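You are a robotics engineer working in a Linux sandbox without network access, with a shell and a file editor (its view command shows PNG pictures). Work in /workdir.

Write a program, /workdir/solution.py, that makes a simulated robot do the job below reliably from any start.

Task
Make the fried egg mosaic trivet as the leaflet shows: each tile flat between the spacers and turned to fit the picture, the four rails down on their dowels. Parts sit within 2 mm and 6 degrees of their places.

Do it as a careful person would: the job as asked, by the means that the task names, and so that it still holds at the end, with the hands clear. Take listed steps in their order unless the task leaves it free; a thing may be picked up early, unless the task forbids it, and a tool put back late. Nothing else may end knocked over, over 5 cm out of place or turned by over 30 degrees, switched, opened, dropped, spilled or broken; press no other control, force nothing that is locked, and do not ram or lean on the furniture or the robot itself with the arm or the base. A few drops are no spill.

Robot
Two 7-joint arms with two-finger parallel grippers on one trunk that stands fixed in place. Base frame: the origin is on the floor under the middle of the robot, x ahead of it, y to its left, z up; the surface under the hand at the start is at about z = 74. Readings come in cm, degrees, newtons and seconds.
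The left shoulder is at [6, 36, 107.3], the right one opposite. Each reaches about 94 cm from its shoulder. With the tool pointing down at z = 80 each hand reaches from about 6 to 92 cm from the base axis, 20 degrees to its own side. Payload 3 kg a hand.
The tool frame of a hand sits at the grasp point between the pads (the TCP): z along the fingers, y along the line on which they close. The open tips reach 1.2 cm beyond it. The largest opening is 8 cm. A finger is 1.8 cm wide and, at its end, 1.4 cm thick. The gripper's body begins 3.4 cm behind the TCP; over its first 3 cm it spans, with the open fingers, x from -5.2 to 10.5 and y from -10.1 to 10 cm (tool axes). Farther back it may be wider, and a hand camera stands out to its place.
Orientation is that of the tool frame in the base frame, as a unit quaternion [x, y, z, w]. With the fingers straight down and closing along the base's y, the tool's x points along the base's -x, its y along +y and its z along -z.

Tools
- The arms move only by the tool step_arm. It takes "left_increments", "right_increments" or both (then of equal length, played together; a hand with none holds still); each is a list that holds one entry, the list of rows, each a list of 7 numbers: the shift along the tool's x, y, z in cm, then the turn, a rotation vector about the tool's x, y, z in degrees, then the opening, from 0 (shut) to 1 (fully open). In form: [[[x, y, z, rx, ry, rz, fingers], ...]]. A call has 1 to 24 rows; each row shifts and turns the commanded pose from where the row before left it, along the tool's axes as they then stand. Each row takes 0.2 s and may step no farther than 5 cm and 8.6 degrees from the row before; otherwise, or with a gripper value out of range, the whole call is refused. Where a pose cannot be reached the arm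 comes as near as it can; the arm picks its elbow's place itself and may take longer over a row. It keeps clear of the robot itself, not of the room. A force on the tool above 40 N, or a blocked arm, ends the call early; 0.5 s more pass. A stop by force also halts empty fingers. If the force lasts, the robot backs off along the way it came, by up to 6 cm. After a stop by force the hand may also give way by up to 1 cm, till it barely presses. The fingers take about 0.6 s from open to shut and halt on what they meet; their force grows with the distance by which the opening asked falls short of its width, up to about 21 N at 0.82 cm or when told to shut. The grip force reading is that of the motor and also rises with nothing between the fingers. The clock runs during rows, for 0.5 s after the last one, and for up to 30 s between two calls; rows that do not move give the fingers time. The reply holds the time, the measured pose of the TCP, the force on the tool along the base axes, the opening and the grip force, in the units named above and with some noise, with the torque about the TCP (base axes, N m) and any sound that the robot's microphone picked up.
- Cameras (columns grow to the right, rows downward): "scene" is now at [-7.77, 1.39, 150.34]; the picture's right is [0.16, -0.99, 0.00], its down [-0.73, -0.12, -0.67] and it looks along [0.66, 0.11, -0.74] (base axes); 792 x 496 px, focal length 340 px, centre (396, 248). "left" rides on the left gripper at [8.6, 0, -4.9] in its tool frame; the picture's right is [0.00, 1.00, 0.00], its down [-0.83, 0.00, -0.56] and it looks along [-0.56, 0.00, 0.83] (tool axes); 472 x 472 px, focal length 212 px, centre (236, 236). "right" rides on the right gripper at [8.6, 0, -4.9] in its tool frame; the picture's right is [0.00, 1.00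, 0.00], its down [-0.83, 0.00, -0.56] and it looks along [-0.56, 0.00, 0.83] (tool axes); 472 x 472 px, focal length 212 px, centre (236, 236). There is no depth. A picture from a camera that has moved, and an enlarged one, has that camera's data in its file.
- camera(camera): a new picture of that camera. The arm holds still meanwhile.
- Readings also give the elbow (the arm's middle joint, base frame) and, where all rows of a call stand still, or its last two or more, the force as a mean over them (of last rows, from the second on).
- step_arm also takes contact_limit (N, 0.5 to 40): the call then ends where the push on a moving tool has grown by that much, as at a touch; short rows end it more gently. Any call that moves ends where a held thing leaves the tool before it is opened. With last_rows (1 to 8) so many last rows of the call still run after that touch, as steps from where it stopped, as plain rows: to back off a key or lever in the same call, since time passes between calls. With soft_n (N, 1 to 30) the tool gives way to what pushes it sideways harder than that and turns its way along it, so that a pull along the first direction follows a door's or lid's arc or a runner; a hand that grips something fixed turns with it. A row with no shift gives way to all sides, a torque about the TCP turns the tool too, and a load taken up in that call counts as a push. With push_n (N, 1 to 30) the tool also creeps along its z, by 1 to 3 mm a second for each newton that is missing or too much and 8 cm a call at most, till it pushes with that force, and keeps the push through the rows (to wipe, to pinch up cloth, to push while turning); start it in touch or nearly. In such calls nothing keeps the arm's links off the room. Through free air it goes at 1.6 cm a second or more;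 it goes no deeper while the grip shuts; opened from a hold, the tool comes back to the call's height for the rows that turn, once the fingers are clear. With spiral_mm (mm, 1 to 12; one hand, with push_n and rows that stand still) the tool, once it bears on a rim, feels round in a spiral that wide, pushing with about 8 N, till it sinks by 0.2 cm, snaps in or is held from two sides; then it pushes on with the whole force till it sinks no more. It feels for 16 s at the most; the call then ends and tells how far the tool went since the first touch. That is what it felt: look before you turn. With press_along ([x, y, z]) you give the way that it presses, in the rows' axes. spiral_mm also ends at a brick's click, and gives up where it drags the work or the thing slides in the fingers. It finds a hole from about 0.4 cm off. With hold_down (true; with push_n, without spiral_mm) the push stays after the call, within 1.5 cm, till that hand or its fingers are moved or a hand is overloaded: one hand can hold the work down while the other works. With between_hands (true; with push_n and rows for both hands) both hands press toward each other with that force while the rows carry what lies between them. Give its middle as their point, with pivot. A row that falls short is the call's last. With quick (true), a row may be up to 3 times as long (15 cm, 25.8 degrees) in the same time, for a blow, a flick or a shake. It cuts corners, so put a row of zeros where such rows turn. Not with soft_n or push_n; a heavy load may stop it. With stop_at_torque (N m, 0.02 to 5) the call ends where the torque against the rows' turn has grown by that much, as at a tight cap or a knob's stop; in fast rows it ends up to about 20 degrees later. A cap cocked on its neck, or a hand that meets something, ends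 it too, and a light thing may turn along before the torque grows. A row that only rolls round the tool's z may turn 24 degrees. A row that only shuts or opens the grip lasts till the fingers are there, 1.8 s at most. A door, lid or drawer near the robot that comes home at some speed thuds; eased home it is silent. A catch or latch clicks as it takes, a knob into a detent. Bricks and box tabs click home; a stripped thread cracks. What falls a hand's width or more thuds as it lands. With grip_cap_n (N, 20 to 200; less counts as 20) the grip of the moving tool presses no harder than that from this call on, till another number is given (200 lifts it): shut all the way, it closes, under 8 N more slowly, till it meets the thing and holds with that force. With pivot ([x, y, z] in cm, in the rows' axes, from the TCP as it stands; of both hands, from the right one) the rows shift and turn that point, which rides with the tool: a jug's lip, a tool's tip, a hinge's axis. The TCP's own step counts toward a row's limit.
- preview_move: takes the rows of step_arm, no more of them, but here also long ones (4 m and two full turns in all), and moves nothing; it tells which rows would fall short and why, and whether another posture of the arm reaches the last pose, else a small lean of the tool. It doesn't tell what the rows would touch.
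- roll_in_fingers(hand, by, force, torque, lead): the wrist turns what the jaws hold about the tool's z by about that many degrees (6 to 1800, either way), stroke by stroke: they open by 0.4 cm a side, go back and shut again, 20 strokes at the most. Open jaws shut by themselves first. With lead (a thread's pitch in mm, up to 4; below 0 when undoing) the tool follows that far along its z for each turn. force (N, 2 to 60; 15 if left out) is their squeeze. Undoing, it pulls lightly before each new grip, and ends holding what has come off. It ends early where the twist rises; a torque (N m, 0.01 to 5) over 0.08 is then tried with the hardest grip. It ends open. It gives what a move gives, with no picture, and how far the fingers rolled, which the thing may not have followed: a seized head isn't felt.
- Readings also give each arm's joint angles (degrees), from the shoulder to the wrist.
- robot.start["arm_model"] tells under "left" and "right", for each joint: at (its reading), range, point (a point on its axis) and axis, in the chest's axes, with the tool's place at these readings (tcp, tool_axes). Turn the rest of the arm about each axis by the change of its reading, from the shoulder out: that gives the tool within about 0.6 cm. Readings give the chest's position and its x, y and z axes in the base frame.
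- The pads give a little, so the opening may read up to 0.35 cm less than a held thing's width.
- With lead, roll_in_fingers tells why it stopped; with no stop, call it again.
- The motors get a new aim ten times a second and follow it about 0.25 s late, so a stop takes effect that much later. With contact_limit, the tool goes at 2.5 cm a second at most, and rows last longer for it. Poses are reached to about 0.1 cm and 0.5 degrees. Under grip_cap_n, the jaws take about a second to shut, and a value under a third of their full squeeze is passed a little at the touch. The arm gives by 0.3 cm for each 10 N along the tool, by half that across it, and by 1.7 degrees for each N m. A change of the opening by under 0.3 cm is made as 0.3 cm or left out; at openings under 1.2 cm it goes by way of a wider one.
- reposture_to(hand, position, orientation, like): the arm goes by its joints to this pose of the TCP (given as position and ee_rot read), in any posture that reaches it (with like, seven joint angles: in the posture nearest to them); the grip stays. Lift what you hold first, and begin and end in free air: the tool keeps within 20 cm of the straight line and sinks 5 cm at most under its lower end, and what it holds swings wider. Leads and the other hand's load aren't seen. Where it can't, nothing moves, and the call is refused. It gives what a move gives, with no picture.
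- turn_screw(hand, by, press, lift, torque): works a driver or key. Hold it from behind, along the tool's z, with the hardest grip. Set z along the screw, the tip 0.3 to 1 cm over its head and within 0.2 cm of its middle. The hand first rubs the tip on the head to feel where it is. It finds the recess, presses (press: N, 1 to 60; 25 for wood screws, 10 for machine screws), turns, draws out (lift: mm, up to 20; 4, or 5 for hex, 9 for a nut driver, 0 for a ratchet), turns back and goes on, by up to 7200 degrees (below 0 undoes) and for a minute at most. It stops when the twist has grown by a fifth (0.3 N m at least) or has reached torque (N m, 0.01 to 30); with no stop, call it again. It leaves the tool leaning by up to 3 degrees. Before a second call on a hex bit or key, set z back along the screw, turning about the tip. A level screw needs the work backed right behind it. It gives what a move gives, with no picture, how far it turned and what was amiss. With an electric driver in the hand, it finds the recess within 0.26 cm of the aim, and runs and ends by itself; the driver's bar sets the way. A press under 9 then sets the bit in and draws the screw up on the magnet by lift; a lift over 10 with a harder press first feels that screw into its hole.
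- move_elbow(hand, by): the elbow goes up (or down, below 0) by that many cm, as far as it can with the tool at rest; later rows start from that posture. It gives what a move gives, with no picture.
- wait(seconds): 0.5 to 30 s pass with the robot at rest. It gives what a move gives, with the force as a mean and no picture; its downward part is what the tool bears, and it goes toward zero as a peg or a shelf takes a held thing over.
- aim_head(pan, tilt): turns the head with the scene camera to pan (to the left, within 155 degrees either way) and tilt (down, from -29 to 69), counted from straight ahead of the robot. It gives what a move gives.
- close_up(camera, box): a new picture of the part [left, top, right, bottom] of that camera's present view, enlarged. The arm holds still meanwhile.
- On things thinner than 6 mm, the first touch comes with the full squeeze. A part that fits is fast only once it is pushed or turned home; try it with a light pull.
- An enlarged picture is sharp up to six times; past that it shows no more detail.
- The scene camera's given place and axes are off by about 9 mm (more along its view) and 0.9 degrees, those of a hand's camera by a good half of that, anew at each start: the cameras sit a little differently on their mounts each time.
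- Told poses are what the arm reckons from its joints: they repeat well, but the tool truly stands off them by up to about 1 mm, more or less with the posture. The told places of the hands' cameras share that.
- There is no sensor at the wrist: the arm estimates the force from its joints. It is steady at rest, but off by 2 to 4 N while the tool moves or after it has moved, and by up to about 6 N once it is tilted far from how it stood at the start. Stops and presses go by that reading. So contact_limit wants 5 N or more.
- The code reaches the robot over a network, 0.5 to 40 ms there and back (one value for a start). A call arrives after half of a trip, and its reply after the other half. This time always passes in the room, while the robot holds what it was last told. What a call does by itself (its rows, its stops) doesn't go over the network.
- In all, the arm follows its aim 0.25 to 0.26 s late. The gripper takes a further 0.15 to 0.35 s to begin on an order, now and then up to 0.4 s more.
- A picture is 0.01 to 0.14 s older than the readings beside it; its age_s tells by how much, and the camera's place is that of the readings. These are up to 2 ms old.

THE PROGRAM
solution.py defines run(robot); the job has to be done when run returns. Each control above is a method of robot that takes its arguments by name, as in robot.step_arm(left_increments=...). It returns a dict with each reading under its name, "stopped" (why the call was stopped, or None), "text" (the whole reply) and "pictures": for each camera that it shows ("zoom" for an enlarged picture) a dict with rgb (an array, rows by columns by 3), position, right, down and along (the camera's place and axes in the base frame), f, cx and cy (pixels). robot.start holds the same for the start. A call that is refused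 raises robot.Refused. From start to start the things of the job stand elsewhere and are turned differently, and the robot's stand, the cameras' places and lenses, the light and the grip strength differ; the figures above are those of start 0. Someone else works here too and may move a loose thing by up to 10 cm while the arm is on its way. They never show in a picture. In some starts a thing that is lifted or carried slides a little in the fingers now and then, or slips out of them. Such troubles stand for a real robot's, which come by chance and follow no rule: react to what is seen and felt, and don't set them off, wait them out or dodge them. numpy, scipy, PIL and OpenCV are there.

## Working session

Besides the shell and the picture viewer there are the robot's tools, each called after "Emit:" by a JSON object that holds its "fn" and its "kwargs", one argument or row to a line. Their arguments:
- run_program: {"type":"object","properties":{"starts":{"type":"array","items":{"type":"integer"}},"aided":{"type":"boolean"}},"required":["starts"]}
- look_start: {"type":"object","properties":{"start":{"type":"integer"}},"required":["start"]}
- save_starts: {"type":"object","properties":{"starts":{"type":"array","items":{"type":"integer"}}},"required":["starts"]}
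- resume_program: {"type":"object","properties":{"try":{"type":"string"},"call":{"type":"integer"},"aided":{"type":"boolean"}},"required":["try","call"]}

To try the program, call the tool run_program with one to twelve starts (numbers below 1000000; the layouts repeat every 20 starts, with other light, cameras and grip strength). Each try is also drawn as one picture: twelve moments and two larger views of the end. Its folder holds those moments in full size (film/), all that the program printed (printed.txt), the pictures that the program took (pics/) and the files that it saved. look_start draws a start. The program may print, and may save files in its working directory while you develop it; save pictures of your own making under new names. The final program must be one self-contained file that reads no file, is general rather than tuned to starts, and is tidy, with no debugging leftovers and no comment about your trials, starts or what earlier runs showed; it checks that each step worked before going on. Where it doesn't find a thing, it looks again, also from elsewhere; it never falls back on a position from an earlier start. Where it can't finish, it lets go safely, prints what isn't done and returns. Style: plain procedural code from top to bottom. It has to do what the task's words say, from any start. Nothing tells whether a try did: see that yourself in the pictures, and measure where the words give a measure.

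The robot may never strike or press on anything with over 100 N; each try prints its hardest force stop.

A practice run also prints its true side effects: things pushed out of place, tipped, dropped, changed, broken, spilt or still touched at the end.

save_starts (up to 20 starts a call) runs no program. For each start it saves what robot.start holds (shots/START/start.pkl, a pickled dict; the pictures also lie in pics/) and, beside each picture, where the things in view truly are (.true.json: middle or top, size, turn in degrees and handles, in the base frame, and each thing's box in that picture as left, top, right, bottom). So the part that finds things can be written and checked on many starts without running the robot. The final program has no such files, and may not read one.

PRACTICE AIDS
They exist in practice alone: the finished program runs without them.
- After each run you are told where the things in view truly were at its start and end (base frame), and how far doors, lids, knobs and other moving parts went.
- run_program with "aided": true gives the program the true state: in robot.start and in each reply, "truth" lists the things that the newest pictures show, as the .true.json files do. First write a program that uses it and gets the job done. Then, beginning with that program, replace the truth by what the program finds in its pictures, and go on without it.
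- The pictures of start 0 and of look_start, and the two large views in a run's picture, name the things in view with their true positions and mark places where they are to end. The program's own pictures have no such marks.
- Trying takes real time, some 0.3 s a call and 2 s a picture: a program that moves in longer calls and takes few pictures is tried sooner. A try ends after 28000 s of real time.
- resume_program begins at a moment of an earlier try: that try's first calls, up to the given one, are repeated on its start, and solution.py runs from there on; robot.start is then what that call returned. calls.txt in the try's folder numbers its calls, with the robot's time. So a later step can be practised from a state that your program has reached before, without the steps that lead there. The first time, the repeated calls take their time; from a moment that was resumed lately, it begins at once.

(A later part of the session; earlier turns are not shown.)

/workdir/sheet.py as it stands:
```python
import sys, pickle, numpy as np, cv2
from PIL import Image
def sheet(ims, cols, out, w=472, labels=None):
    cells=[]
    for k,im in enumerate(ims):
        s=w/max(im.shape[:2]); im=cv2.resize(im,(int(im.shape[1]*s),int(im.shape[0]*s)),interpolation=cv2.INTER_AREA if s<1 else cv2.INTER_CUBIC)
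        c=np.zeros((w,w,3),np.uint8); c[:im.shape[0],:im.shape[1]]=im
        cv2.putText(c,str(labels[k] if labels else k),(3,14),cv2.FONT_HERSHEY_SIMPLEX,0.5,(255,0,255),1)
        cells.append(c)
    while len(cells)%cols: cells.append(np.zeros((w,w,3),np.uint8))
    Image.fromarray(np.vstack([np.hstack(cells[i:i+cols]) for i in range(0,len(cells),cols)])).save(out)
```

```bash
cd /workdir && cat src/c_arms.py src/d_look.py
```

```text
# ---------------------------------------------------------------- what the arms can do

def shoulder_of(hand):
    return SHOULDER * (1, SIDE[hand], 1) - (0, 0, PLATE_Z_GUESS)


def azimuth(hand, point):
    ahead, aside = point[:2] - shoulder_of(hand)[:2]
    return np.degrees(np.arctan2(aside, ahead))


def middle_yaw(hand, point):
    """The tool's yaw at this point when the wrist is in the middle of its range."""
    return azimuth(hand, point) + SIDE[hand] * ROLL_MIDDLE


def stance_of(hand, tool):
    """A tool pose as x, y, z, lean about x and y, and the yaw within the wrist's range."""
    lean = np.cross(tool[:3, 2], (0, 0, 1))
    lean *= tilt_of(tool) / (np.linalg.norm(lean) + 1e-12)
    yaw = yaw_of(pose_of((0, 0, 0), -lean) @ tool @ POINTING_DOWN)
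    middle = middle_yaw(hand, tool[:3, 3])
    return np.r_[tool[:3, 3], lean[:2], middle + wrap(yaw - middle)]


def tool_of(stance):
    return pose_of(stance[:3], (*stance[3:5], 0)) @ pose_at(yaw=stance[5]) @ POINTING_DOWN


def upright(point, yaw):
    return pose_at(*point, yaw) @ POINTING_DOWN


def spare_reach(hand, tool):
    wrist = tool[:3, 3] - WRIST_BEHIND_TCP * tool[:3, 2] - shoulder_of(hand)
    along = wrist @ tool[:3, 2]
    return WRIST_REACH - np.hypot(along, np.linalg.norm(wrist - along * tool[:3, 2]) - WRIST_BESIDE_TCP)


def spare_roll(hand, tool):
    return ROLL_HALF_RANGE - abs(stance_of(hand, tool)[5] - middle_yaw(hand, tool[:3, 3]))


def leaflet_room(job, points):
    """The least distance of these points from the leaflet."""
    ahead, aside, height = apply(inverse(job["leaflet"]), points).T
    in_front = height * np.sin(LEAFLET_LEAN) - ahead * np.cos(LEAFLET_LEAN)
    return np.maximum(in_front, np.abs(aside) - LEAFLET_HALF).min()


def strain(job, hand, tool):
    """How near this pose is to the arm's limits and to the things around; infinite beyond them."""
    reach = spare_reach(hand, tool)
    if reach < 1.0:
        return np.inf
    roll = spare_roll(hand, tool) - tilt_of(tool)
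    hull = apply(tool, HAND_HULL)
    room = leaflet_room(job, hull)
    if roll < 8 or room < 0.3 or hull[:, 2].min() < RAIL[2] + 0.2:
        return np.inf
    return 3 * ramp(reach, 6, 1) + 3 * ramp(roll, 35, 8) + 6 * ramp(room, 2.0, 0.3)


# ---------------------------------------------------------------- moving

def tool_pose(job, hand):
    pose = np.eye(4)
    pose[:3, :3] = Rotation.from_quat(job["now"][f"{hand}_ee_rot"]).as_matrix()
    pose[:3, 3] = job["now"][f"{hand}_position"]
    return raised(pose, -job[hand]["plate_z"])


def rows_through(job, hand, poses):
    poses = [tool_pose(job, hand), *poses]
    return [[*map(float, six_of(inverse(a) @ b)), job[hand]["opening"] / FULL_OPENING]
            for a, b in zip(poses, poses[1:])]


def steer(job, hand, poses, **options):
    """Go through the poses, one a row, and tell whether nothing stopped the hand."""
    rows = rows_through(job, hand, poses)
    for first in range(0, len(rows), 24):
        job["now"] = job["robot"].step_arm(**{f"{hand}_increments": [rows[first:first + 24]]}, **options)
        if job["now"]["stopped"]:
            return False
    return True


def line(hand, start, goal, pace=4.0, turn_pace=8.0):
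    """Poses from start to goal, at most pace apart, that keep the wrist within its range."""
    a, b = stance_of(hand, start), stance_of(hand, goal)
    turn = np.linalg.norm((b - a)[3:5]) + abs(b[5] - a[5])
    count = int(max(1, np.ceil(np.linalg.norm((b - a)[:3]) / pace), np.ceil(turn / turn_pace)))
    return [tool_of(a + (b - a) * (n + 1) / count) for n in range(count)]


def shift(job, hand, goal, pace=4.0, **options):
    return steer(job, hand, line(hand, tool_pose(job, hand), goal, pace), **options)


def travel(job, hand, goal, load=np.zeros((0, 3)), pace=4.0):
    """Go to the goal, drawing back from the leaflet to turn; load holds points of a held part."""
    def room(tool):
        return leaflet_room(job, apply(tool, np.vstack([HAND_HULL, load])))

    start = tool_pose(job, hand)
    least = min(room(start), room(goal), 1.5) - 0.1
    for back in range(0, 22, 3):
        corners = [start, pose_at(-back) @ start, pose_at(-back) @ goal, goal] if back else [start, goal]
        poses = [pose for a, b in zip(corners, corners[1:]) for pose in line(hand, a, b, pace)]
        if min(map(room, poses)) > least:
            break
    if not steer(job, hand, poses + [goal]):
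        return False
    miss = six_of(inverse(goal) @ tool_pose(job, hand))
    return np.linalg.norm(miss[:3]) < 1.0 and np.linalg.norm(miss[3:]) < 4.0


def rise_to(job, hand, z):
    """Lift the TCP straight up to at least this height."""
    tool = tool_pose(job, hand)
    return tool[2, 3] > z - 0.3 or shift(job, hand, raised(tool, z - tool[2, 3]), 1.5)


def set_fingers(job, hand, opening):
    job[hand]["opening"] = float(np.clip(opening, 0, FULL_OPENING))
    steer(job, hand, [tool_pose(job, hand)])


def is_reachable(job, hand, poses):
    """Ask the robot whether the hand can go through these poses."""
    poses = [tool_pose(job, hand), *poses]
    way = [pose for a, b in zip(poses, poses[1:]) for pose in line(hand, a, b, 40.0, 80.0)]
    reply = job["robot"].preview_move(**{f"{hand}_increments": [rows_through(job, hand, way)[:24]]})
    return "short" not in reply["text"]


def park(job, hand):
    """Take the hand high up and out to its own side."""
    rise_to(job, hand, LOOK_HEIGHT)
    tool = tool_pose(job, hand)
    goal = upright((42, 40 * SIDE[hand], 28), 0)
    if apart(tool, goal) > 2:
        travel(job, hand, raised(pose_at(*(goal - tool)[:2, 3] * 0.2) @ tool, max(0, 20 - tool[2, 3])))
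        travel(job, hand, goal)


def make_way_for(job, hand):
    for other in HANDS:
        if other != hand:
            park(job, other)
    rise_to(job, hand, LOOK_HEIGHT)

# ---------------------------------------------------------------- looking

def hand_view(job, hand, picture):
    arm = job[hand]
    blockers = hand_boxes(tool_pose(job, hand), job["now"][f"{hand}_width"])
    return view_of(picture, arm["plate_z"], arm["mount"], arm["tint"], blockers)


def look(job, hand):
    return hand_view(job, hand, job["robot"].camera(camera=hand)["pictures"][hand])


def look_closely(job, hand, view, points):
    """An enlarged picture of the part of the view that shows these points."""
    size = min(view["rgb"].shape[:2])
    pixels = project(view, points)[0].clip(0, size)
    low, high = pixels.min(0), pixels.max(0)
    half = np.clip((high - low).max() / 2 + 10, size / 12, size / 2)
    centre = np.clip((low + high) / 2, half, size - half)
    box = [float(value) for value in (*(centre - half), *(centre + half))]
    return hand_view(job, hand, job["robot"].close_up(camera=hand, box=box)["pictures"]["zoom"])


def filled_slots(job):
    return [slot for step in job["steps"] for slot in step if slot["filled"]]


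def search_base(job, view):
    """The base's pose in a picture, wherever it stands now, or None."""
    def fit(guess):
        return fit_base(view, guess, filled_slots(job), (2, 2, 2, 2, 2, 4),
                        (1.4, 1.0, 0.7, 0.4, 0.25, 0.15, 0.1))

    pose, share = fit(job["base"])
    if share < 0.8:
        others = [fit(guess) for guess in spot_bases(view, job["base"][:2, 3], (28, 28))]
        pose, share = max([(pose, share)] + others, key=lambda result: result[1])
    return pose if share > 0.6 else None


def track_base(job, view, boxes=()):
    """The base's exact pose in a picture if it is still where it was, else None."""
    pose, share = fit_base(view, job["base"], filled_slots(job), (0.3, 0.3, 0.1, 0.3, 0.3, 1.0),
                           (0.7, 0.4, 0.25, 0.15, 0.1), boxes)
    if share < 0.5:
        return None
    job["base"] = levelled(pose, 0.0)
    return pose


def same_pose(kind, a, b, distance, angle):
    period = 180 if kind == "rail" else 360
    return (np.linalg.norm((a - b)[:3, 3]) < distance
            and abs(wrap(yaw_of(a) - yaw_of(b), period)) < angle)


def overlap(a, b, share):
    """Whether the middle of one part lies within this share of the other's size from its middle."""
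    return any(outside_by(apply(inverse(one["pose"]), other["pose"][:3, 3]), SIZE[one["kind"]][:2] * share) < 0
               for one, other in ((a, b), (b, a)))


def lies_on_mat(part):
    return abs(part["pose"][2, 3] - MAT_Z - SIZE[part["kind"]][2]) < 0.3 and tilt_of(part["pose"]) < 4


def share_in_sight(view, kind, pose):
    return in_sight(view, apply(pose, PART_EDGES[kind][:, :3])).mean()


def confirm_part(view, kind, guess, known):
    """A part on the mat as fitted to the picture, or None if the picture does not show it there."""
    pose, share = fit_part([view], kind, guess, (0.5, 0.5, 0.03, 0.1, 0.1, 6), (0.6, 0.35, 0.2, 0.12))
    face = face_match(view, kind, pose)
    stayed = known and same_pose(kind, pose, guess, 0.5, 5)
    if share < (0.72 if kind == "rail" else 0.5) or face < (0.45 if stayed else 0.75):
        return None
    return {"kind": kind, "pose": pose, "score": share + face}


def update_loose_parts(job, view, centre, half):
    """Bring the list of the parts on the mat up to date within a square of a picture."""
    def judged(kind, pose, least):
        inside = outside_by(pose[:2, 3] - centre, half) < 0
        clear = not any(overlap({"kind": kind, "pose": pose}, stray, 1.3) for stray in strays)
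        return inside and clear and share_in_sight(view, kind, pose) > least

    strays = [part for part in job["loose"] if not lies_on_mat(part)]
    seen = [confirm_part(view, part["kind"], part["pose"], True) for part in job["loose"]
            if judged(part["kind"], part["pose"], 0.5)]
    for kind in SIZE:
        plan = plan_view(view, centre, [half + SIZE[kind][0] / 2 + 1.5] * 2, MAT_Z + SIZE[kind][2], PLAN_STEP)
        plan["wood"] *= outside_by(apply(inverse(job["base"]), plan["points"]), PLATE_HALF) > 0.2
        for pose in spot_parts(plan, kind, 0.55):
            beside_base = outside_by(apply(inverse(job["base"]), pose[:3, 3]), PLATE_HALF) > 0.5
            if beside_base and leaflet_room(job, [pose[:3, 3]]) > 0 and judged(kind, pose, 0.7):
                seen.append(confirm_part(view, kind, pose, False))
    unseen = [part for part in job["loose"] if not judged(part["kind"], part["pose"], 0.9)]
    job["loose"] = []
    for part in sorted(filter(None, seen), key=lambda part: -part["score"]) + unseen:
        if not lies_on_mat(part) or not any(overlap(other, part, 0.7) for other in job["loose"] if lies_on_mat(other)):
            job["loose"].append(part)


def fit_freely(views, kind, guess):
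    """A part that may lie at any height and slant, with a score for how well the pictures show it."""
    pose, share = fit_part(views, kind, guess, (1, 1, 1, 12, 12, 10), (0.7, 0.5, 0.35, 0.25, 0.15, 0.1))
    return {"kind": kind, "pose": pose, "score": share * face_match(views[-1], kind, pose), "views": views}


def spot_stray(job, hand, view, kind, centre):
    """The part of this kind near centre that is on no list, whatever it lies on, or None."""
    known = [part["pose"] for part in job["loose"] if part["kind"] == kind]
    known += [job["base"] @ slot["local"] for slot in filled_slots(job) if slot["kind"] == kind]

    def is_new(pose):
        return not any(same_pose(kind, pose, other, 0.6, 8) for other in known)

    found = []
    for under in (MAT_Z, -0.3, 0.5, 1.0):
        plan = plan_view(view, centre, [8 + SIZE[kind][0] / 2] * 2, under + SIZE[kind][2], PLAN_STEP)
        found += [fit_freely([view], kind, pose) for pose in spot_parts(plan, kind, 0.45)[:12] if is_new(pose)]
    found = sorted((part for part in found if is_new(part["pose"])), key=lambda part: -part["score"])
    for part in found[:3]:
        close = look_closely(job, hand, view, top_points(kind, part["pose"]))
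        part = fit_freely([close], kind, part["pose"])
        if part["score"] > 0.45 and is_new(part["pose"]) and -0.5 < part["pose"][2, 3] - MAT_Z - SIZE[kind][2] < 3.5:
            return part
    return None


def find_stray(job, hand, kind, centre):
    """Look from several sides for a part that has fallen near centre, and put it on the list."""
    job[hand]["opening"] = FULL_OPENING
    rise_to(job, hand, LOOK_HEIGHT + 2)
    spot = within_reach(hand, np.r_[centre, 16.0 if kind == "rail" else 11.0], 76.0)
    for turn in (0, -60, 50):
        travel(job, hand, upright(spot, azimuth(hand, spot) + turn * SIDE[hand]))
        view = look(job, hand)
        track_base(job, view)
        part = spot_stray(job, hand, view, kind, centre)
        if part is not None:
            job["loose"].append(part)
            return part
    return None


# ---------------------------------------------------------------- getting ready

def find_base(job):
    """Find the base roughly with the head's camera, looking around if need be."""
    robot, picture = job["robot"], job["now"]["pictures"]["scene"]
    for pan in (None, 0, 25, -25):
        if pan is not None:
            for hand in HANDS:
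                park(job, hand)
            robot.aim_head(pan=pan, tilt=48)
            picture = robot.camera(camera="scene")["pictures"]["scene"]
        tint = mat_tint(picture)
        guesses = [] if tint is None else spot_bases(view_of(picture, PLATE_Z_GUESS, tint=tint), (62, 0), (38, 50))
        if guesses:
            job["base"] = guesses[0]
            job["leaflet"] = pose_at(PLATE_HALF + 7, 0, TABLE_Z) @ levelled(guesses[0], 0.0)
            return True
    return False


def within_reach(hand, point, reach=72.0):
    """The point, drawn toward the shoulder if it is farther from it than reach."""
    away = np.r_[point[:2] - shoulder_of(hand)[:2], 0]
    return point - away * max(0.0, 1 - reach / np.linalg.norm(away))


def survey_poses(job, hand):
    """Poses that show the hand's side of the mat, its middle, and the base from several sides."""
    centre, side = job["base"][:3, 3], SIDE[hand]
    facing = azimuth(hand, centre)
    stands = [(-4, 18, 24, 0), (-7, 2, 24, 0), (0, 0, 16, facing + 45 * side), (0, 0, 15, facing - 50 * side),
              (-2, 0, 18, facing), (0, 0, 20, facing + 20 * side), (0, 0, 20, facing - 30 * side)]
    return [upright(within_reach(hand, centre + (x, y * side, z)), yaw) for x, y, z, yaw in stands]


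def feel_plate(job, hand):
    """Touch the floor of a cell with shut fingers; its height by this arm, or None."""
    cell = apply(job["base"], (-PITCH / 2, SIDE[hand] * PITCH / 2, 0))
    above = upright(cell + (0, 0, TIP + 2.0), yaw_of(job["base"]))
    job[hand]["opening"] = 0.0
    if not travel(job, hand, raised(above, 3)) or not shift(job, hand, raised(above, -1.2), 0.3, contact_limit=TOUCH_N):
        rise_to(job, hand, tool_pose(job, hand)[2, 3] + 0.7)
    touched = not shift(job, hand, raised(tool_pose(job, hand), -3.0), 0.07, contact_limit=TOUCH_N)
    height = tool_pose(job, hand)[2, 3] - TIP
    rise_to(job, hand, height + LOOK_HEIGHT)
    return height if touched else None


def survey(job, hand):
    """Calibrate the hand's camera and height on the base; the pictures taken, or None."""
    arm, views, sightings = job[hand], [], []
    make_way_for(job, hand)
    for pose in survey_poses(job, hand):
        travel(job, hand, pose)
        picture = job["robot"].camera(camera=hand)["pictures"][hand]
        if not views and mat_tint(picture) is not None:
            arm["tint"] = mat_tint(picture)
        views.append(hand_view(job, hand, picture))
        base = search_base(job, views[-1])
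        if base is None:
            continue
        sighting = (views[-1]["told"], inverse(views[-1]["camera"]) @ base)
        mount, base, error = solve_mount(sightings + [sighting], levelled(base, 0.0))
        if error > 2.5:
            sightings = []
            continue
        sightings.append(sighting)
        arm["mount"], job["base"] = mount, base
        if len(sightings) >= 4:
            break
    height = feel_plate(job, hand) if len(sightings) >= 3 else None
    if height is None:
        return None
    near = look(job, hand)
    base = track_base(job, near)
    if base is not None:
        sightings += [(near["told"], inverse(near["camera"]) @ base)] * 2
    arm["plate_z"] += height
    arm["mount"], job["base"], _ = solve_mount([(raised(told, -height), seen) for told, seen in sightings], job["base"])
    for view in views:
        view["camera"] = raised(view["told"], -height) @ arm["mount"]
    return views


def get_ready(job):
    """Find the base, the leaflet and the loose parts, and calibrate both hands."""
    if not find_base(job):
        return False
    views = []
    for hand in reversed(HANDS):
        taken = survey(job, hand) or survey(job, hand)
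        if not taken:
            return False
        views += taken[:2]
    leaflet = spot_leaflet(views, job["base"])
    if leaflet is not None:
        job["leaflet"] = leaflet
    for view in views:
        update_loose_parts(job, view, np.array([job["base"][0, 3], view["camera"][1, 3]]), 22)
    return True
```

```bash
cd /workdir && cat src/e_plan.py src/f_work.py
```

```text
# ---------------------------------------------------------------- planning

def opening_for(kind):
    return SIZE[kind][1] + 2 * FINGER_GAP


def grips_for(kind, for_slot):
    """Poses of the tool in a part's frame, with their costs.

    A grip for a slot is shallow, since the fingers are too thick to go between two tiles.
    """
    rail = kind == "rail"
    offsets = np.arange(-7.5, 7.6, 1.5) if rail else (0.0, -0.7, 0.7)
    pitches = (0, -10, 10, -20, 20) if not for_slot else (0, -10, 10) if rail else (0,)
    rolls = (0, -6, 6, -10, 10, -13, 13) if rail and not for_slot else (0,)
    grips = []
    for turn, offset, pitch, roll in product(range(0, 360, 180 if rail else 90), offsets, pitches, rolls):
        dip = (FINGER_HALF_WIDTH * abs(pitch) + (opening_for(kind) / 2 + FINGER_THICK) * abs(roll)) / 57.3
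        depth = GRIP_DEPTH[kind] if for_slot else SIZE[kind][2] - 0.2 - dip
        tip = pose_at(yaw=turn) @ pose_of((offset, 0, -depth), (roll, pitch, 0))
        cost = abs(offset) * (0.5 if rail else 1.5) + 0.3 * abs(pitch) + 0.3 * abs(roll)
        grips.append((tip @ pose_at(z=TIP) @ POINTING_DOWN, cost))
    return grips


def top_points(kind, pose):
    length, width = SIZE[kind][:2]
    return apply(pose, grid_of(np.linspace(-length / 2, length / 2, int(length / 0.5) + 2),
                               np.linspace(-width / 2, width / 2, int(width / 0.5) + 2)).reshape(-1, 3))


def dowel_points(base):
    ring = circle_samples((0, 0, DOWEL_HEIGHT), DOWEL_RADIUS, "any", np.arange(8) * np.pi / 4)[:, :3]
    return apply(base, (DOWELS[:, None] + ring).reshape(-1, 3))


def obstacles(job, but=None):
    """Points on the tops of everything on the mat except one part."""
    span = np.linspace(-PLATE_HALF, PLATE_HALF, 36)
    points = [apply(job["base"], grid_of(span, span).reshape(-1, 3)), dowel_points(job["base"])]
    points += [top_points(slot["kind"], job["base"] @ slot["local"]) for slot in filled_slots(job)]
    points += [top_points(part["kind"], part["pose"]) for part in job["loose"] if part is not but]
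    return np.vstack(points)


def finger_room(tool, opening, points):
    """The least distance from the two fingers of the points that stand above their tips."""
    local = apply(inverse(tool), points)
    local = local[local[:, 2] < TIP + 0.1]
    local[:, 1] = np.abs(local[:, 1]) - (opening + FINGER_THICK) / 2
    return outside_by(local, np.array([FINGER_HALF_WIDTH, FINGER_THICK / 2])).min(initial=9.0)


def crowding(tool, kind, points):
    room = finger_room(tool, opening_for(kind), points)
    return np.inf if room < 0.25 else 4 * ramp(room, 0.8, 0.25)


def pick_costs(job, hand, part, grips):
    """For each grip, what it costs to take the part with it."""
    points = obstacles(job, part)
    points = points[np.linalg.norm(points - part["pose"][:3, 3], axis=1) < SIZE[part["kind"]][0] / 2 + 6]
    costs = np.array([cost + strain(job, hand, part["pose"] @ grip) for grip, cost in grips])
    for n in np.flatnonzero(np.isfinite(costs)):
        costs[n] += crowding(part["pose"] @ grips[n][0], part["kind"], points)
    return costs + 0.03 * apart(part["pose"], tool_pose(job, hand))


def slot_costs(job, hand, slot, local, grips):
    """For each grip, what it costs to set a part down at this pose on the base with it."""
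    dowels = dowel_points(job["base"])
    others = [top_points(other["kind"], job["base"] @ other["local"]) for other in filled_slots(job)]
    costs = []
    for grip, _ in grips:
        tool, width = job["base"] @ local @ grip, SIZE[slot["kind"]][1]
        on_dowel = slot["kind"] != "rail" and finger_room(tool, width + 0.3, dowels) < 0.2
        on_tile = bool(others) and finger_room(tool, width + 0.1, np.vstack(others)) < 0
        costs.append(strain(job, hand, tool) + 8 * on_dowel + 1.5 * on_tile)
    return np.array(costs)


def ways_in(slot):
    """The poses on the base in which a part fills the slot; a rail fits either way round."""
    return [slot["local"] @ pose_at(yaw=turn) for turn in ((0, 180) if slot["kind"] == "rail" else (0,))]


def cheapest_reachable(job, plans):
    for plan in sorted(plans, key=lambda plan: plan["cost"])[:12]:
        pick, put = plan["part"]["pose"] @ plan["grip"], plan["goal"] @ plan["grip"]
        make_way_for(job, plan["hand"])
        if is_reachable(job, plan["hand"], [raised(pick, LOOK_HEIGHT), pick, raised(put, 2), put]):
            return plan
    return None


def plan_direct(job, parts, slots):
    """The best way to bring a loose part into one of the slots with one grip, or None."""
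    kind = slots[0]["kind"]
    grips, plans = grips_for(kind, True), []
    for hand in HANDS:
        takes = [(part, pick_costs(job, hand, part, grips)) for part in parts]
        puts = [(slot, local, slot_costs(job, hand, slot, local, grips))
                for slot in slots for local in ways_in(slot)]
        for (part, take), (slot, local, put) in product(takes, puts):
            costs = take + put
            plans += [{"hand": hand, "part": part, "grip": grips[n][0], "slot": slot, "local": local,
                       "goal": job["base"] @ local, "cost": costs[n]}
                      for n in np.argsort(costs)[:2] if np.isfinite(costs[n])]
    return cheapest_reachable(job, plans)


def free_places(job, kind, but=None):
    """Poses on the mat beside the base with room for a part and the fingers."""
    points = obstacles(job, but)
    places = []
    for x, y, yaw in product((-14, -10, -6, -2, 2), (-26, -21, -16, -8, 0, 8, 16, 21, 26), range(0, 360, 45)):
        pose = job["base"] @ pose_at(x, y, MAT_Z + SIZE[kind][2], yaw)
        on_mat = apply(inverse(job["base"]), top_points(kind, pose))[:, 0].min() > -18
        margin = (1.5, 3.0) if kind == "rail" else (2.4, 2.4)
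        if on_mat and outside_by(apply(inverse(pose), points), SIZE[kind][:2] / 2 + margin).min() > 0:
            places.append(pose)
    return places


def plan_relay(job, parts, slots):
    """The best way to bring a loose part to a place from which a hand can fit it, or None."""
    kind = slots[0]["kind"]
    firm, shallow = grips_for(kind, False), grips_for(kind, True)
    puts = {hand: np.min([slot_costs(job, hand, slot, local, shallow)
                          for slot in slots for local in ways_in(slot)], 0) for hand in HANDS}
    onward = []
    for place in free_places(job, kind):
        costs = [cost + put + strain(job, hand, place @ grip) for hand in HANDS
                 for (grip, cost), put in zip(shallow, puts[hand]) if np.isfinite(put)]
        onward.append((min(costs, default=np.inf) + 0.05 * apart(place, job["base"]), place))
    onward = sorted((entry for entry in onward if np.isfinite(entry[0])), key=lambda entry: entry[0])
    plans = []
    for hand, part in product(HANDS, parts):
        takes = pick_costs(job, hand, part, firm)
        for n in [n for n in np.argsort(takes)[:6] if np.isfinite(takes[n])]:
            costs = [takes[n] + later + strain(job, hand, place @ firm[n][0]) + 0.05 * apart(place, part["pose"])
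                     for later, place in onward]
            if np.isfinite(min(costs, default=np.inf)):
                plans.append({"hand": hand, "part": part, "grip": firm[n][0], "slot": None,
                              "goal": onward[np.argmin(costs)][1], "cost": min(costs)})
    return cheapest_reachable(job, plans)

# ---------------------------------------------------------------- taking and setting down

def is_holding(job, hand, kind):
    return job[hand]["opening"] == 0 and abs(job["now"][f"{hand}_width"] - SIZE[kind][1] + 0.1) < 0.35


def underside(kind, pose):
    return pose @ pose_at(z=-SIZE[kind][2])


def sight_part(job, hand, part):
    """Look at a part from just above its grip; the part as it lies now, or None if it is gone."""
    kind, view = part["kind"], look(job, hand)
    update_loose_parts(job, view, part["pose"][:2, 3], 9)
    now = next((other for other in job["loose"] if other["kind"] == kind
                and same_pose(kind, other["pose"], part["pose"], 1.5, 15)), None)
    if now is not None and not lies_on_mat(now):
        close = look_closely(job, hand, view, top_points(kind, now["pose"]))
        now.update(fit_freely(now["views"][-1:] + [close], kind, now["pose"]))
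        if now["score"] < 0.35:
            job["loose"] = [other for other in job["loose"] if other is not now]
            return None
    return now


def take(job, plan):
    """Grip the planned part where it lies now; tell whether the hand holds it."""
    hand, kind, planned = plan["hand"], plan["part"]["kind"], plan["part"]["pose"]
    job[hand]["opening"] = opening_for(kind)
    if not travel(job, hand, raised(planned @ plan["grip"], LOOK_HEIGHT)):
        return False
    part = sight_part(job, hand, plan["part"])
    if part is None:
        return False
    pose = levelled(part["pose"], MAT_Z + SIZE[kind][2]) if lies_on_mat(part) else part["pose"]
    half_turns = round(wrap(yaw_of(planned) - yaw_of(pose)) / 180)
    tool = pose @ pose_at(yaw=180 * half_turns) @ plan["grip"]
    if finger_room(tool, opening_for(kind), obstacles(job, part)) < 0.1:
        return False
    if not (shift(job, hand, tool @ pose_at(z=-2.0)) and shift(job, hand, tool, 0.3, contact_limit=2 * TOUCH_N)):
        return False
    set_fingers(job, hand, SIZE[kind][1] - 0.1)
    set_fingers(job, hand, 0.0)
    if not is_holding(job, hand, kind):
        set_fingers(job, hand, opening_for(kind) + 1)
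        return False
    job["loose"] = [other for other in job["loose"] if other is not part]
    return True


def carry(job, plan):
    """Lift the held part and bring it over its goal; tell whether it got there."""
    hand, kind = plan["hand"], plan["part"]["kind"]
    load = top_points(kind, inverse(plan["grip"]))
    tool = tool_pose(job, hand)
    lowest = apply(tool, load)[:, 2].min() - SIZE[kind][2]
    over = raised(plan["goal"], CARRY_Z + SIZE[kind][2] - plan["goal"][2, 3])
    return (shift(job, hand, raised(tool, max(CARRY_Z - lowest, 0.5)), 1.0)
            and travel(job, hand, over @ plan["grip"], load, 2.5) and is_holding(job, hand, kind))


def sight_held(job, plan):
    """The poses of the held part and of the base from one place, each None if not made out."""
    hand, kind = plan["hand"], plan["part"]["kind"]
    tool = tool_pose(job, hand)
    guess = tool @ inverse(plan["grip"])
    view = look(job, hand)
    close = view if kind == "rail" else look_closely(job, hand, view, top_points(kind, guess))
    held, share = fit_part([close], kind, guess, (0.3, 0.3, 0.2, 3, 3, 2), (0.5, 0.3, 0.2, 0.12, 0.08), tool)
    base = track_base(job, view, [part_box(kind, held, 0.1)])
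    return held if share > 0.5 and face_match(close, kind, held) > 0.45 else None, base


def let_go(job, hand, kind):
    shift(job, hand, raised(tool_pose(job, hand), 0.08))
    set_fingers(job, hand, SIZE[kind][1] + 0.7)
    rise_to(job, hand, tool_pose(job, hand)[2, 3] + LOOK_HEIGHT)


def set_aside(job, plan):
    """Set the held part down on the mat at the plan's goal; tell whether it got there."""
    hand, kind = plan["hand"], plan["part"]["kind"]
    tool = plan["goal"] @ plan["grip"]
    if shift(job, hand, raised(tool, 0.8), 0.4, contact_limit=2 * TOUCH_N):
        shift(job, hand, raised(tool, -0.6), 0.1, contact_limit=TOUCH_N)
    if not is_holding(job, hand, kind):
        return False
    let_go(job, hand, kind)
    job["loose"].append({"kind": kind, "pose": plan["goal"]})
    return True


def insert(job, plan):
    """Line the held part up with its slot by sight and lower it in; tell whether it went in."""
    hand, kind = plan["hand"], plan["part"]["kind"]
    for _ in range(5):
        held, base = sight_held(job, plan)
        if held is None or base is None:
            return False
        tool = tool_pose(job, hand)
        plan["grip"] = inverse(held) @ tool
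        seat, bottom = underside(kind, base @ plan["local"]), underside(kind, held)
        if tilt_of(held) < 2.5:
            bottom = levelled(bottom, bottom[2, 3])
        seated = levelled(seat, seat[2, 3]) @ inverse(bottom) @ tool
        if apart(seat, bottom) < 0.5 and tilt_of(held) < 2.5:
            if shift(job, hand, raised(seated, 1.4)):
                shift(job, hand, raised(seated, -0.3), 0.1, contact_limit=TOUCH_N)
            if not is_holding(job, hand, kind):
                return False
            depth = TIP - plan["grip"][2, 3]
            note("down", kind=kind, depth=depth, left=tool_pose(job, hand)[2, 3] - seated[2, 3], miss=six_of(inverse(seated) @ tool_pose(job, hand)))
            if tool_pose(job, hand)[2, 3] - seated[2, 3] < (0.75 if kind == "rail" else max(0.6, depth + 0.35)):
                let_go(job, hand, kind)
                return True
        if not shift(job, hand, raised(seated, CARRY_Z)):
            return False
    return False


def sight_slot(job, hand, slot):
    """The pose of the part at a slot, in the slot's frame, or None if there is none."""
    view = look(job, hand)
    base = track_base(job, view)
    if base is None:
        return None
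    kind, seat = slot["kind"], base @ slot["local"]
    close = view if kind == "rail" else look_closely(job, hand, view, top_points(kind, seat))
    pose, share = fit_part([close], kind, seat, (0.4, 0.4, 0.3, 5, 5, 5), (0.5, 0.3, 0.2, 0.12, 0.08))
    note("slot", name=slot["name"], off=six_of(inverse(seat) @ pose), share=share, face=face_match(close, kind, pose))
    return inverse(seat) @ pose if share > 0.5 and face_match(close, kind, pose) > 0.45 else None


def is_seated(offset):
    return (offset is not None and np.abs(offset[:3, 3]).max() < 0.25 and tilt_of(offset) < 3
            and abs(yaw_of(offset)) < 4)


def nudge(job, hand, slot, offset):
    """Press shut fingers on a tile that rides on the spacers and slide it into its cell."""
    seat = job["base"] @ slot["local"]
    start = levelled(seat @ offset, (seat @ offset)[2, 3])
    touches = [pose_at(z=TIP, yaw=yaw) @ POINTING_DOWN for yaw in range(0, 360, 90)]
    here = tool_pose(job, hand)
    touch = min(touches, key=lambda touch: strain(job, hand, start @ touch) + strain(job, hand, seat @ touch)
                + 0.01 * abs((stance_of(hand, start @ touch) - stance_of(hand, here))[5]))
    job[hand]["opening"] = 0.0
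    if travel(job, hand, raised(start @ touch, LOOK_HEIGHT)) and shift(job, hand, raised(start @ touch, 1.0)):
        shift(job, hand, raised(start @ touch, -0.6), 0.1, contact_limit=TOUCH_N)
        tool = tool_pose(job, hand)
        goal = levelled(seat, start[2, 3]) @ inverse(start) @ tool
        steer(job, hand, line(hand, tool, goal, 0.08, 1.5)[:20] + [goal] * 4, push_n=TOUCH_N + 1)
        note("nudged", z=tool_pose(job, hand)[2, 3] - TIP, F=np.array(job["now"][hand + "_force"]))
    rise_to(job, hand, 2.5 + TIP)
    job[hand]["opening"] = FULL_OPENING / 2
    rise_to(job, hand, LOOK_HEIGHT + 2)


def settle(job, hand, slot):
    """Check that a part sits in its slot, and help it in if it nearly does."""
    for _ in range(4):
        offset = sight_slot(job, hand, slot)
        if offset is None or is_seated(offset):
            return offset is not None
        if slot["kind"] == "rail" or apart(offset, np.eye(4)) > 1.3 or abs(yaw_of(offset)) > 25:
            return False
        nudge(job, hand, slot, offset)
    return False


def do_step(job, step):
    kind = step[0]["kind"]
    for _ in range(3 * len(step) + 6):
        slots = [slot for slot in step if not slot["filled"]]
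        if not slots:
            return True
        parts = [part for part in job["loose"] if part["kind"] == kind]
        parts = [part for part in parts if not lies_on_mat(part)] or parts
        plan = plan_direct(job, parts, slots) or plan_relay(job, parts, slots)
        if plan is None:
            return False
        hand = plan["hand"]
        if not take(job, plan):
            rise_to(job, hand, 16)
            update_loose_parts(job, look(job, hand), plan["part"]["pose"][:2, 3], 15)
            continue
        if carry(job, plan) and plan["slot"] is None and set_aside(job, plan):
            continue
        if is_holding(job, hand, kind) and plan["slot"] and insert(job, plan):
            plan["slot"]["filled"] = settle(job, hand, plan["slot"])
            if plan["slot"]["filled"]:
                continue
        if is_holding(job, hand, kind):
            return False
        centre = (tool_pose(job, hand) @ inverse(plan["grip"]))[:2, 3]
        if find_stray(job, hand, kind, centre) is None:
            return False
    return False


def run(robot):
    job = {"robot": robot, "now": robot.start, "steps": leaflet_steps(), "loose": []}
    for hand in HANDS:
        job[hand] = {"plate_z": PLATE_Z_GUESS, "mount": np.eye(4), "tint": (1.0, 1.0, 1.0), "opening": FULL_OPENING}
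    job["leaflet"] = pose_at(110, 0, TABLE_Z)
    if get_ready(job):
        for step in job["steps"]:
            if not do_step(job, step):
                break
    for hand in HANDS:
        park(job, hand)
    missing = [slot["name"] for step in job["steps"] for slot in step if not slot["filled"]]
    print(f"Not done: {len(missing)} from {missing[0]}" if missing else "The trivet is finished.")
```

```bash
cd /workdir && cat hooks.py dev.py show.py lg.py build.py; ls; ls runs 2>/dev/null
```

```text
# ======== development hooks ========
import pickle as _pk, time as _tm, traceback as _tb
_LOG=open('log.txt','w'); _J={}; _PICS=[]; _N=[0]
def _f(v):
    if isinstance(v,np.ndarray):
        if v.shape==(4,4): v=six_of(v)
        return '['+' '.join(f'{x:.2f}' for x in v.ravel())+']'
    if isinstance(v,(float,np.floating)): return f'{v:.2f}'
    if isinstance(v,(tuple,list)): return '('+', '.join(map(_f,v))+')'
    if isinstance(v,dict): return '{'+', '.join(f'{k}:{_f(x)}' for k,x in v.items() if k in('kind','pose','name','hand','part','slot','cost','goal'))+'}'
    return str(v)
def note(tag,**k):
    j=_J.get('job'); t=j['now'].get('time_s',0) if j else 0
    _LOG.write(f'{_N[0]:4d} {t:6.1f} {tag} '+' '.join(f'{a}={_f(b)}' for a,b in k.items())+'\n'); _LOG.flush()
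class _Robot:
    def __init__(s,r): s._r=r; s.start=r.start; s.Refused=r.Refused
    def __getattr__(s,name):
        fn=getattr(s._r,name)
        def call(**k):
            r=fn(**k); _N[0]+=1
            if r.get('stopped'):
                h='left' if 'left_increments' in k else 'right'
                note('STOP',why=r['stopped'][8:75],at=np.array(r.get(h+'_position',[0])),F=np.array(r.get(h+'_force',[0])),w=r.get(h+'_width'))
            if name=='preview_move' and 'short' in r['text']: note('preview',text=r['text'][:200])
            if 'sound' in r.get('text','') or 'heard' in r.get('text',''): note('sound',text=[l for l in r['text'].split('\n') if 'sound' in l or 'heard' in l][0][:150])
            if 'truth' in r and r['truth'] and name in('camera','close_up'): _J['truth']=r['truth']
            return r
        return call
def _trace(name,show=lambda a,r:{'r':r}):
    fn=globals().get(name)
    if fn is None: return
    def w(*a,**k):
        if a and isinstance(a[0],dict) and 'robot' in a[0]: _J['job']=a[0]
        r=fn(*a,**k); d=show(a,r)
        if d is not None: note(name,**d)
        return r
    globals()[name]=w
_hv=hand_view
def hand_view(job,hand,picture):
    v=_hv(job,hand,picture); v['n']=_N[0]
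    _PICS.append(dict(n=_N[0],hand=hand,jpg=cv2.imencode('.png',picture['rgb'])[1],pic={k:x for k,x in picture.items() if k!='rgb'},arm=dict(job[hand]),tool=tool_pose(job,hand),width=job['now'][hand+'_width'],base=job['base'],filled=[s['name'] for s in filled_slots(job)],loose=list(job['loose']),leaflet=job['leaflet'],truth=_J.get('truth')))
    return v
_fp=fit_part; _FITS=[]
def fit_part(views,kind,guess,spread,reaches,boxes=None):
    r=_fp(views,kind,guess,spread,reaches,boxes); _FITS.append(dict(n=views[-1].get('n'),kind=kind,guess=guess,pose=r[0],share=r[1],spread=spread)); return r
_fb=fit_base
def fit_base(view,guess,*a,**k):
    r=_fb(view,guess,*a,**k); _FITS.append(dict(n=view.get('n'),kind='base',guess=guess,pose=r[0],share=r[1])); return r
def _last(kind):
    f=[f for f in _FITS if (f['kind']=='base')==(kind=='base')][-1]; return (inverse(f['guess'])@f['pose'],f['share'])
def _plan(a,r):
    if r is None: return {'r':None}
    return dict(hand=r['hand'],to=r['slot']['name'] if r['slot'] else r['goal'],part=r['part']['pose'][:2,3],grip=r['grip']@POINTING_DOWN,cost=r['cost'])
_trace('find_base',lambda a,r:dict(r=r,base=a[0].get('base')))
_trace('survey',lambda a,r:dict(hand=a[1],n=r and len(r),mount=a[0][a[1]]['mount'],z=a[0][a[1]]['plate_z'],base=a[0]['base']))
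_trace('get_ready',lambda a,r:dict(r=r,leaflet=a[0]['leaflet'],kinds=''.join(sorted(p['kind'][0] for p in a[0]['loose']))))
_trace('plan_direct',_plan); _trace('plan_relay',_plan)
for _n in ('take','carry','insert','travel'): _trace(_n,lambda a,r:None if r else dict(r=r))
_trace('sight_part',lambda a,r:dict(r=None if r is None else inverse(a[2]['pose'])@r['pose']))
_trace('sight_held',lambda a,r:dict(ok=[x is not None for x in r],held=_last('part'),base=_last('base')))
_run=run
def run(robot):
    t0=_tm.time()
    try: (globals().get('experiment') or _run)(_Robot(robot))
    except Exception: note('EXC',tb=_tb.format_exc()); print(_tb.format_exc()[-600:])
    finally:
        note('end',real=_tm.time()-t0); _pk.dump((_PICS,_FITS),open('dbg.pkl','wb'))
_trace('spot_stray',lambda a,r:dict(centre=a[4],r=r and r['pose'],score=r and r['score'],truth=[(t['name'][0],t['centre'],t['yaw'],t['tilt']) for t in _J.get('truth') or [] if a[3] in t['name'] and np.hypot(*(np.array(t['centre'][:2])-a[4]))<7]))
import pickle, sys, time, json, glob
from PIL import Image
from sheet import sheet
import os
SRC=''.join(open(f).read() for f in sorted(glob.glob('/workdir/src/*.py')))
exec(SRC)
np.set_printoptions(suppress=True,linewidth=160)
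def toolpose(p):
    T=np.eye(4); T[:3,:3]=Rotation.from_quat(p['quat']).as_matrix(); T[:3,3]=p['tcp']; return T
def draw(view, pts, im=None, col=(255,0,0), s=2, raw=None):
    if im is None:
        im=cv2.resize(raw if raw is not None else np.clip(view['rgb'],0,255).astype(np.uint8),None,fx=s,fy=s,interpolation=cv2.INTER_CUBIC)
    for u,v in project(view,pts)[0].reshape(-1,2):
        if 0<=u*s<im.shape[1] and 0<=v*s<im.shape[0]: cv2.circle(im,(int(u*s*16-8),int(v*s*16-8)),12,col,-1,cv2.LINE_AA,4)
    return im
def truths(s):
    out=[]
    for f in glob.glob(f'shots/{s}/pics/*.true.json'):
        for t in json.load(open(f))['things']:
            if not any(t['centre']==o['centre'] for o in out): out.append(t)
    return out
def load(run):
    d=glob.glob(f'/workdir/runs/*{run}*')[-1] if not os.path.isdir(run) else run
    P,F=pickle.load(open(d+'/dbg.pkl','rb')); return {p['n']:p for p in P},F
def pview(p):
    pic=dict(p['pic'],rgb=cv2.imdecode(p['jpg'],1)); a=p['arm']
    v=view_of(pic,a['plate_z'],a['mount'],a['tint'],hand_boxes(p['tool'],p['width'])); v['raw']=pic['rgb']; return v
exec(open('/workdir/dev.py').read())
P,F=load(sys.argv[1]); ims=[]; ns=[int(a) for a in sys.argv[2:] if a.isdigit()]
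if not ns: print(list(P)); sys.exit()
for n in ns:
    v=pview(P[n]); im=cv2.resize(v['raw'],None,fx=2,fy=2,interpolation=cv2.INTER_CUBIC)
    for f in F:
        if f['n']!=n or 'raw' in sys.argv: continue
        pts=base_edges(apply(inverse(f['pose']),v['camera'][:3,3]),True)[:,:3] if f['kind']=='base' else PART_EDGES[f['kind']][:,:3]
        draw(v,apply(f['pose'],pts),im,(255,0,0) if f['share']>.5 else (255,0,255))
    ims.append(im)
c=min(len(ims),3 if len(ims) in(3,5,6,9) else 2 if len(ims)<=4 else 4)
sheet(ims,c,'/workdir/tmp/a.png',{1:944,2:760,3:600,4:480}[c],ns)
"""Compact log: one line for each ordinary part, everything else in full."""
import sys,glob,re
for pat in sys.argv[1:]:
  for d in sorted(glob.glob(f'/workdir/runs/*{pat}')):
    print('==',d.split('/')[-1]); cur=''
    for l in open(d+'/log.txt'):
        l=l.rstrip().replace('-0.00','0').replace('0.00','0').replace('ok=(True, True) ','')
        l=re.sub(r'(?<![\d.])0\.(\d)',r'.\1',l)
        w=l.split(None,3)
        if len(w)<3 or not w[0].isdigit(): print(l); continue
        tag=w[2]; rest=w[3] if len(w)>3 else ''
        if 'changed by as m' in l or tag=='find_base': continue
        if tag=='plan_direct' and 'hand=' in l:
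            if cur: print(cur)
            m=re.search(r'hand=(\w).* to=(.*) part=.*grip=\[(\S+) (\S+) \S+ (\S+) (\S+) (\S+)\] cost=(\S+)',l)
            cur=f"{w[0]} {m[1]} {m[2].replace(' tile','')} c{m[8]}"+(f' off{m[3]},{m[4]}' if (m[3],m[4])!=('0','0') else '')+(f' lean{m[5]},{m[6]}' if (m[5],m[6])!=('0','0') else ''); continue
        if tag=='sight_part' and 'None' not in l:
            v=[float(x) for x in re.findall(r'-?[\d.]+',rest)]
            if max(map(abs,v[:3]))>.35: cur+=' SHIFTED'+rest
            continue
        if tag=='sight_held' and 'False' not in l:
            v=[float(x) for x in re.findall(r'-?[\d.]+',rest)]
            odd=max(map(abs,v[:3]))>.3 or max(map(abs,v[3:6]))>2 or v[6]<.8 or v[13]<.7
            cur+=' HELD'+rest if odd else ' h'; continue
        if tag=='down': m=re.search(r'depth=(\S+) left=(\S+)',l); cur+=f' d{m[1]} l{m[2]}'; continue
        if tag=='slot':
            v=[float(x) for x in re.findall(r'-?[\d.]+',rest.split('off=')[1])]
            odd=max(map(abs,v[:3]))>.11 or max(map(abs,v[3:5]))>1.2 or v[6]<.75 or v[7]<.6
            cur+=' SLOT'+rest.split('off=')[1] if odd else ' ok'; continue
        if cur: print(cur); cur=''
        print('   ',w[0],tag,re.sub(r'; the comm.*? at=',' at=',rest)[:230])
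    if cur: print(cur)
import glob,sys
src=''.join(open(f).read() for f in sorted(glob.glob('/workdir/src/*.py')))
if 'final' not in sys.argv:
    for f in sys.argv[1:]: src+='\n'+open(f).read()
    src+=open('/workdir/hooks.py').read()
open('/workdir/solution.py','w').write(src); compile(src,'solution.py','exec'); print(len(src.split('\n')),'lines')
build.py
col.py
dev.py
geo1.py
geo2.py
geo3.py
geo4.py
geo5.py
geo6.py
hooks.py
lg.py
lg.sh
lib0.py
pics
runs
sheet.py
shots
show.py
solution.py
src
start0
t10.py
t_cal.py
t_held.py
t_res.py
t_res2.py
t_res3.py
t_spot.py
tmp
002_start2
003_start2
004_start2
005_start2
006_start0
006_start10
006_start13
006_start14
006_start4
006_start5
006_start6
006_start9
007_start2
008_start2
008_start5
009_start2
009_start5
```

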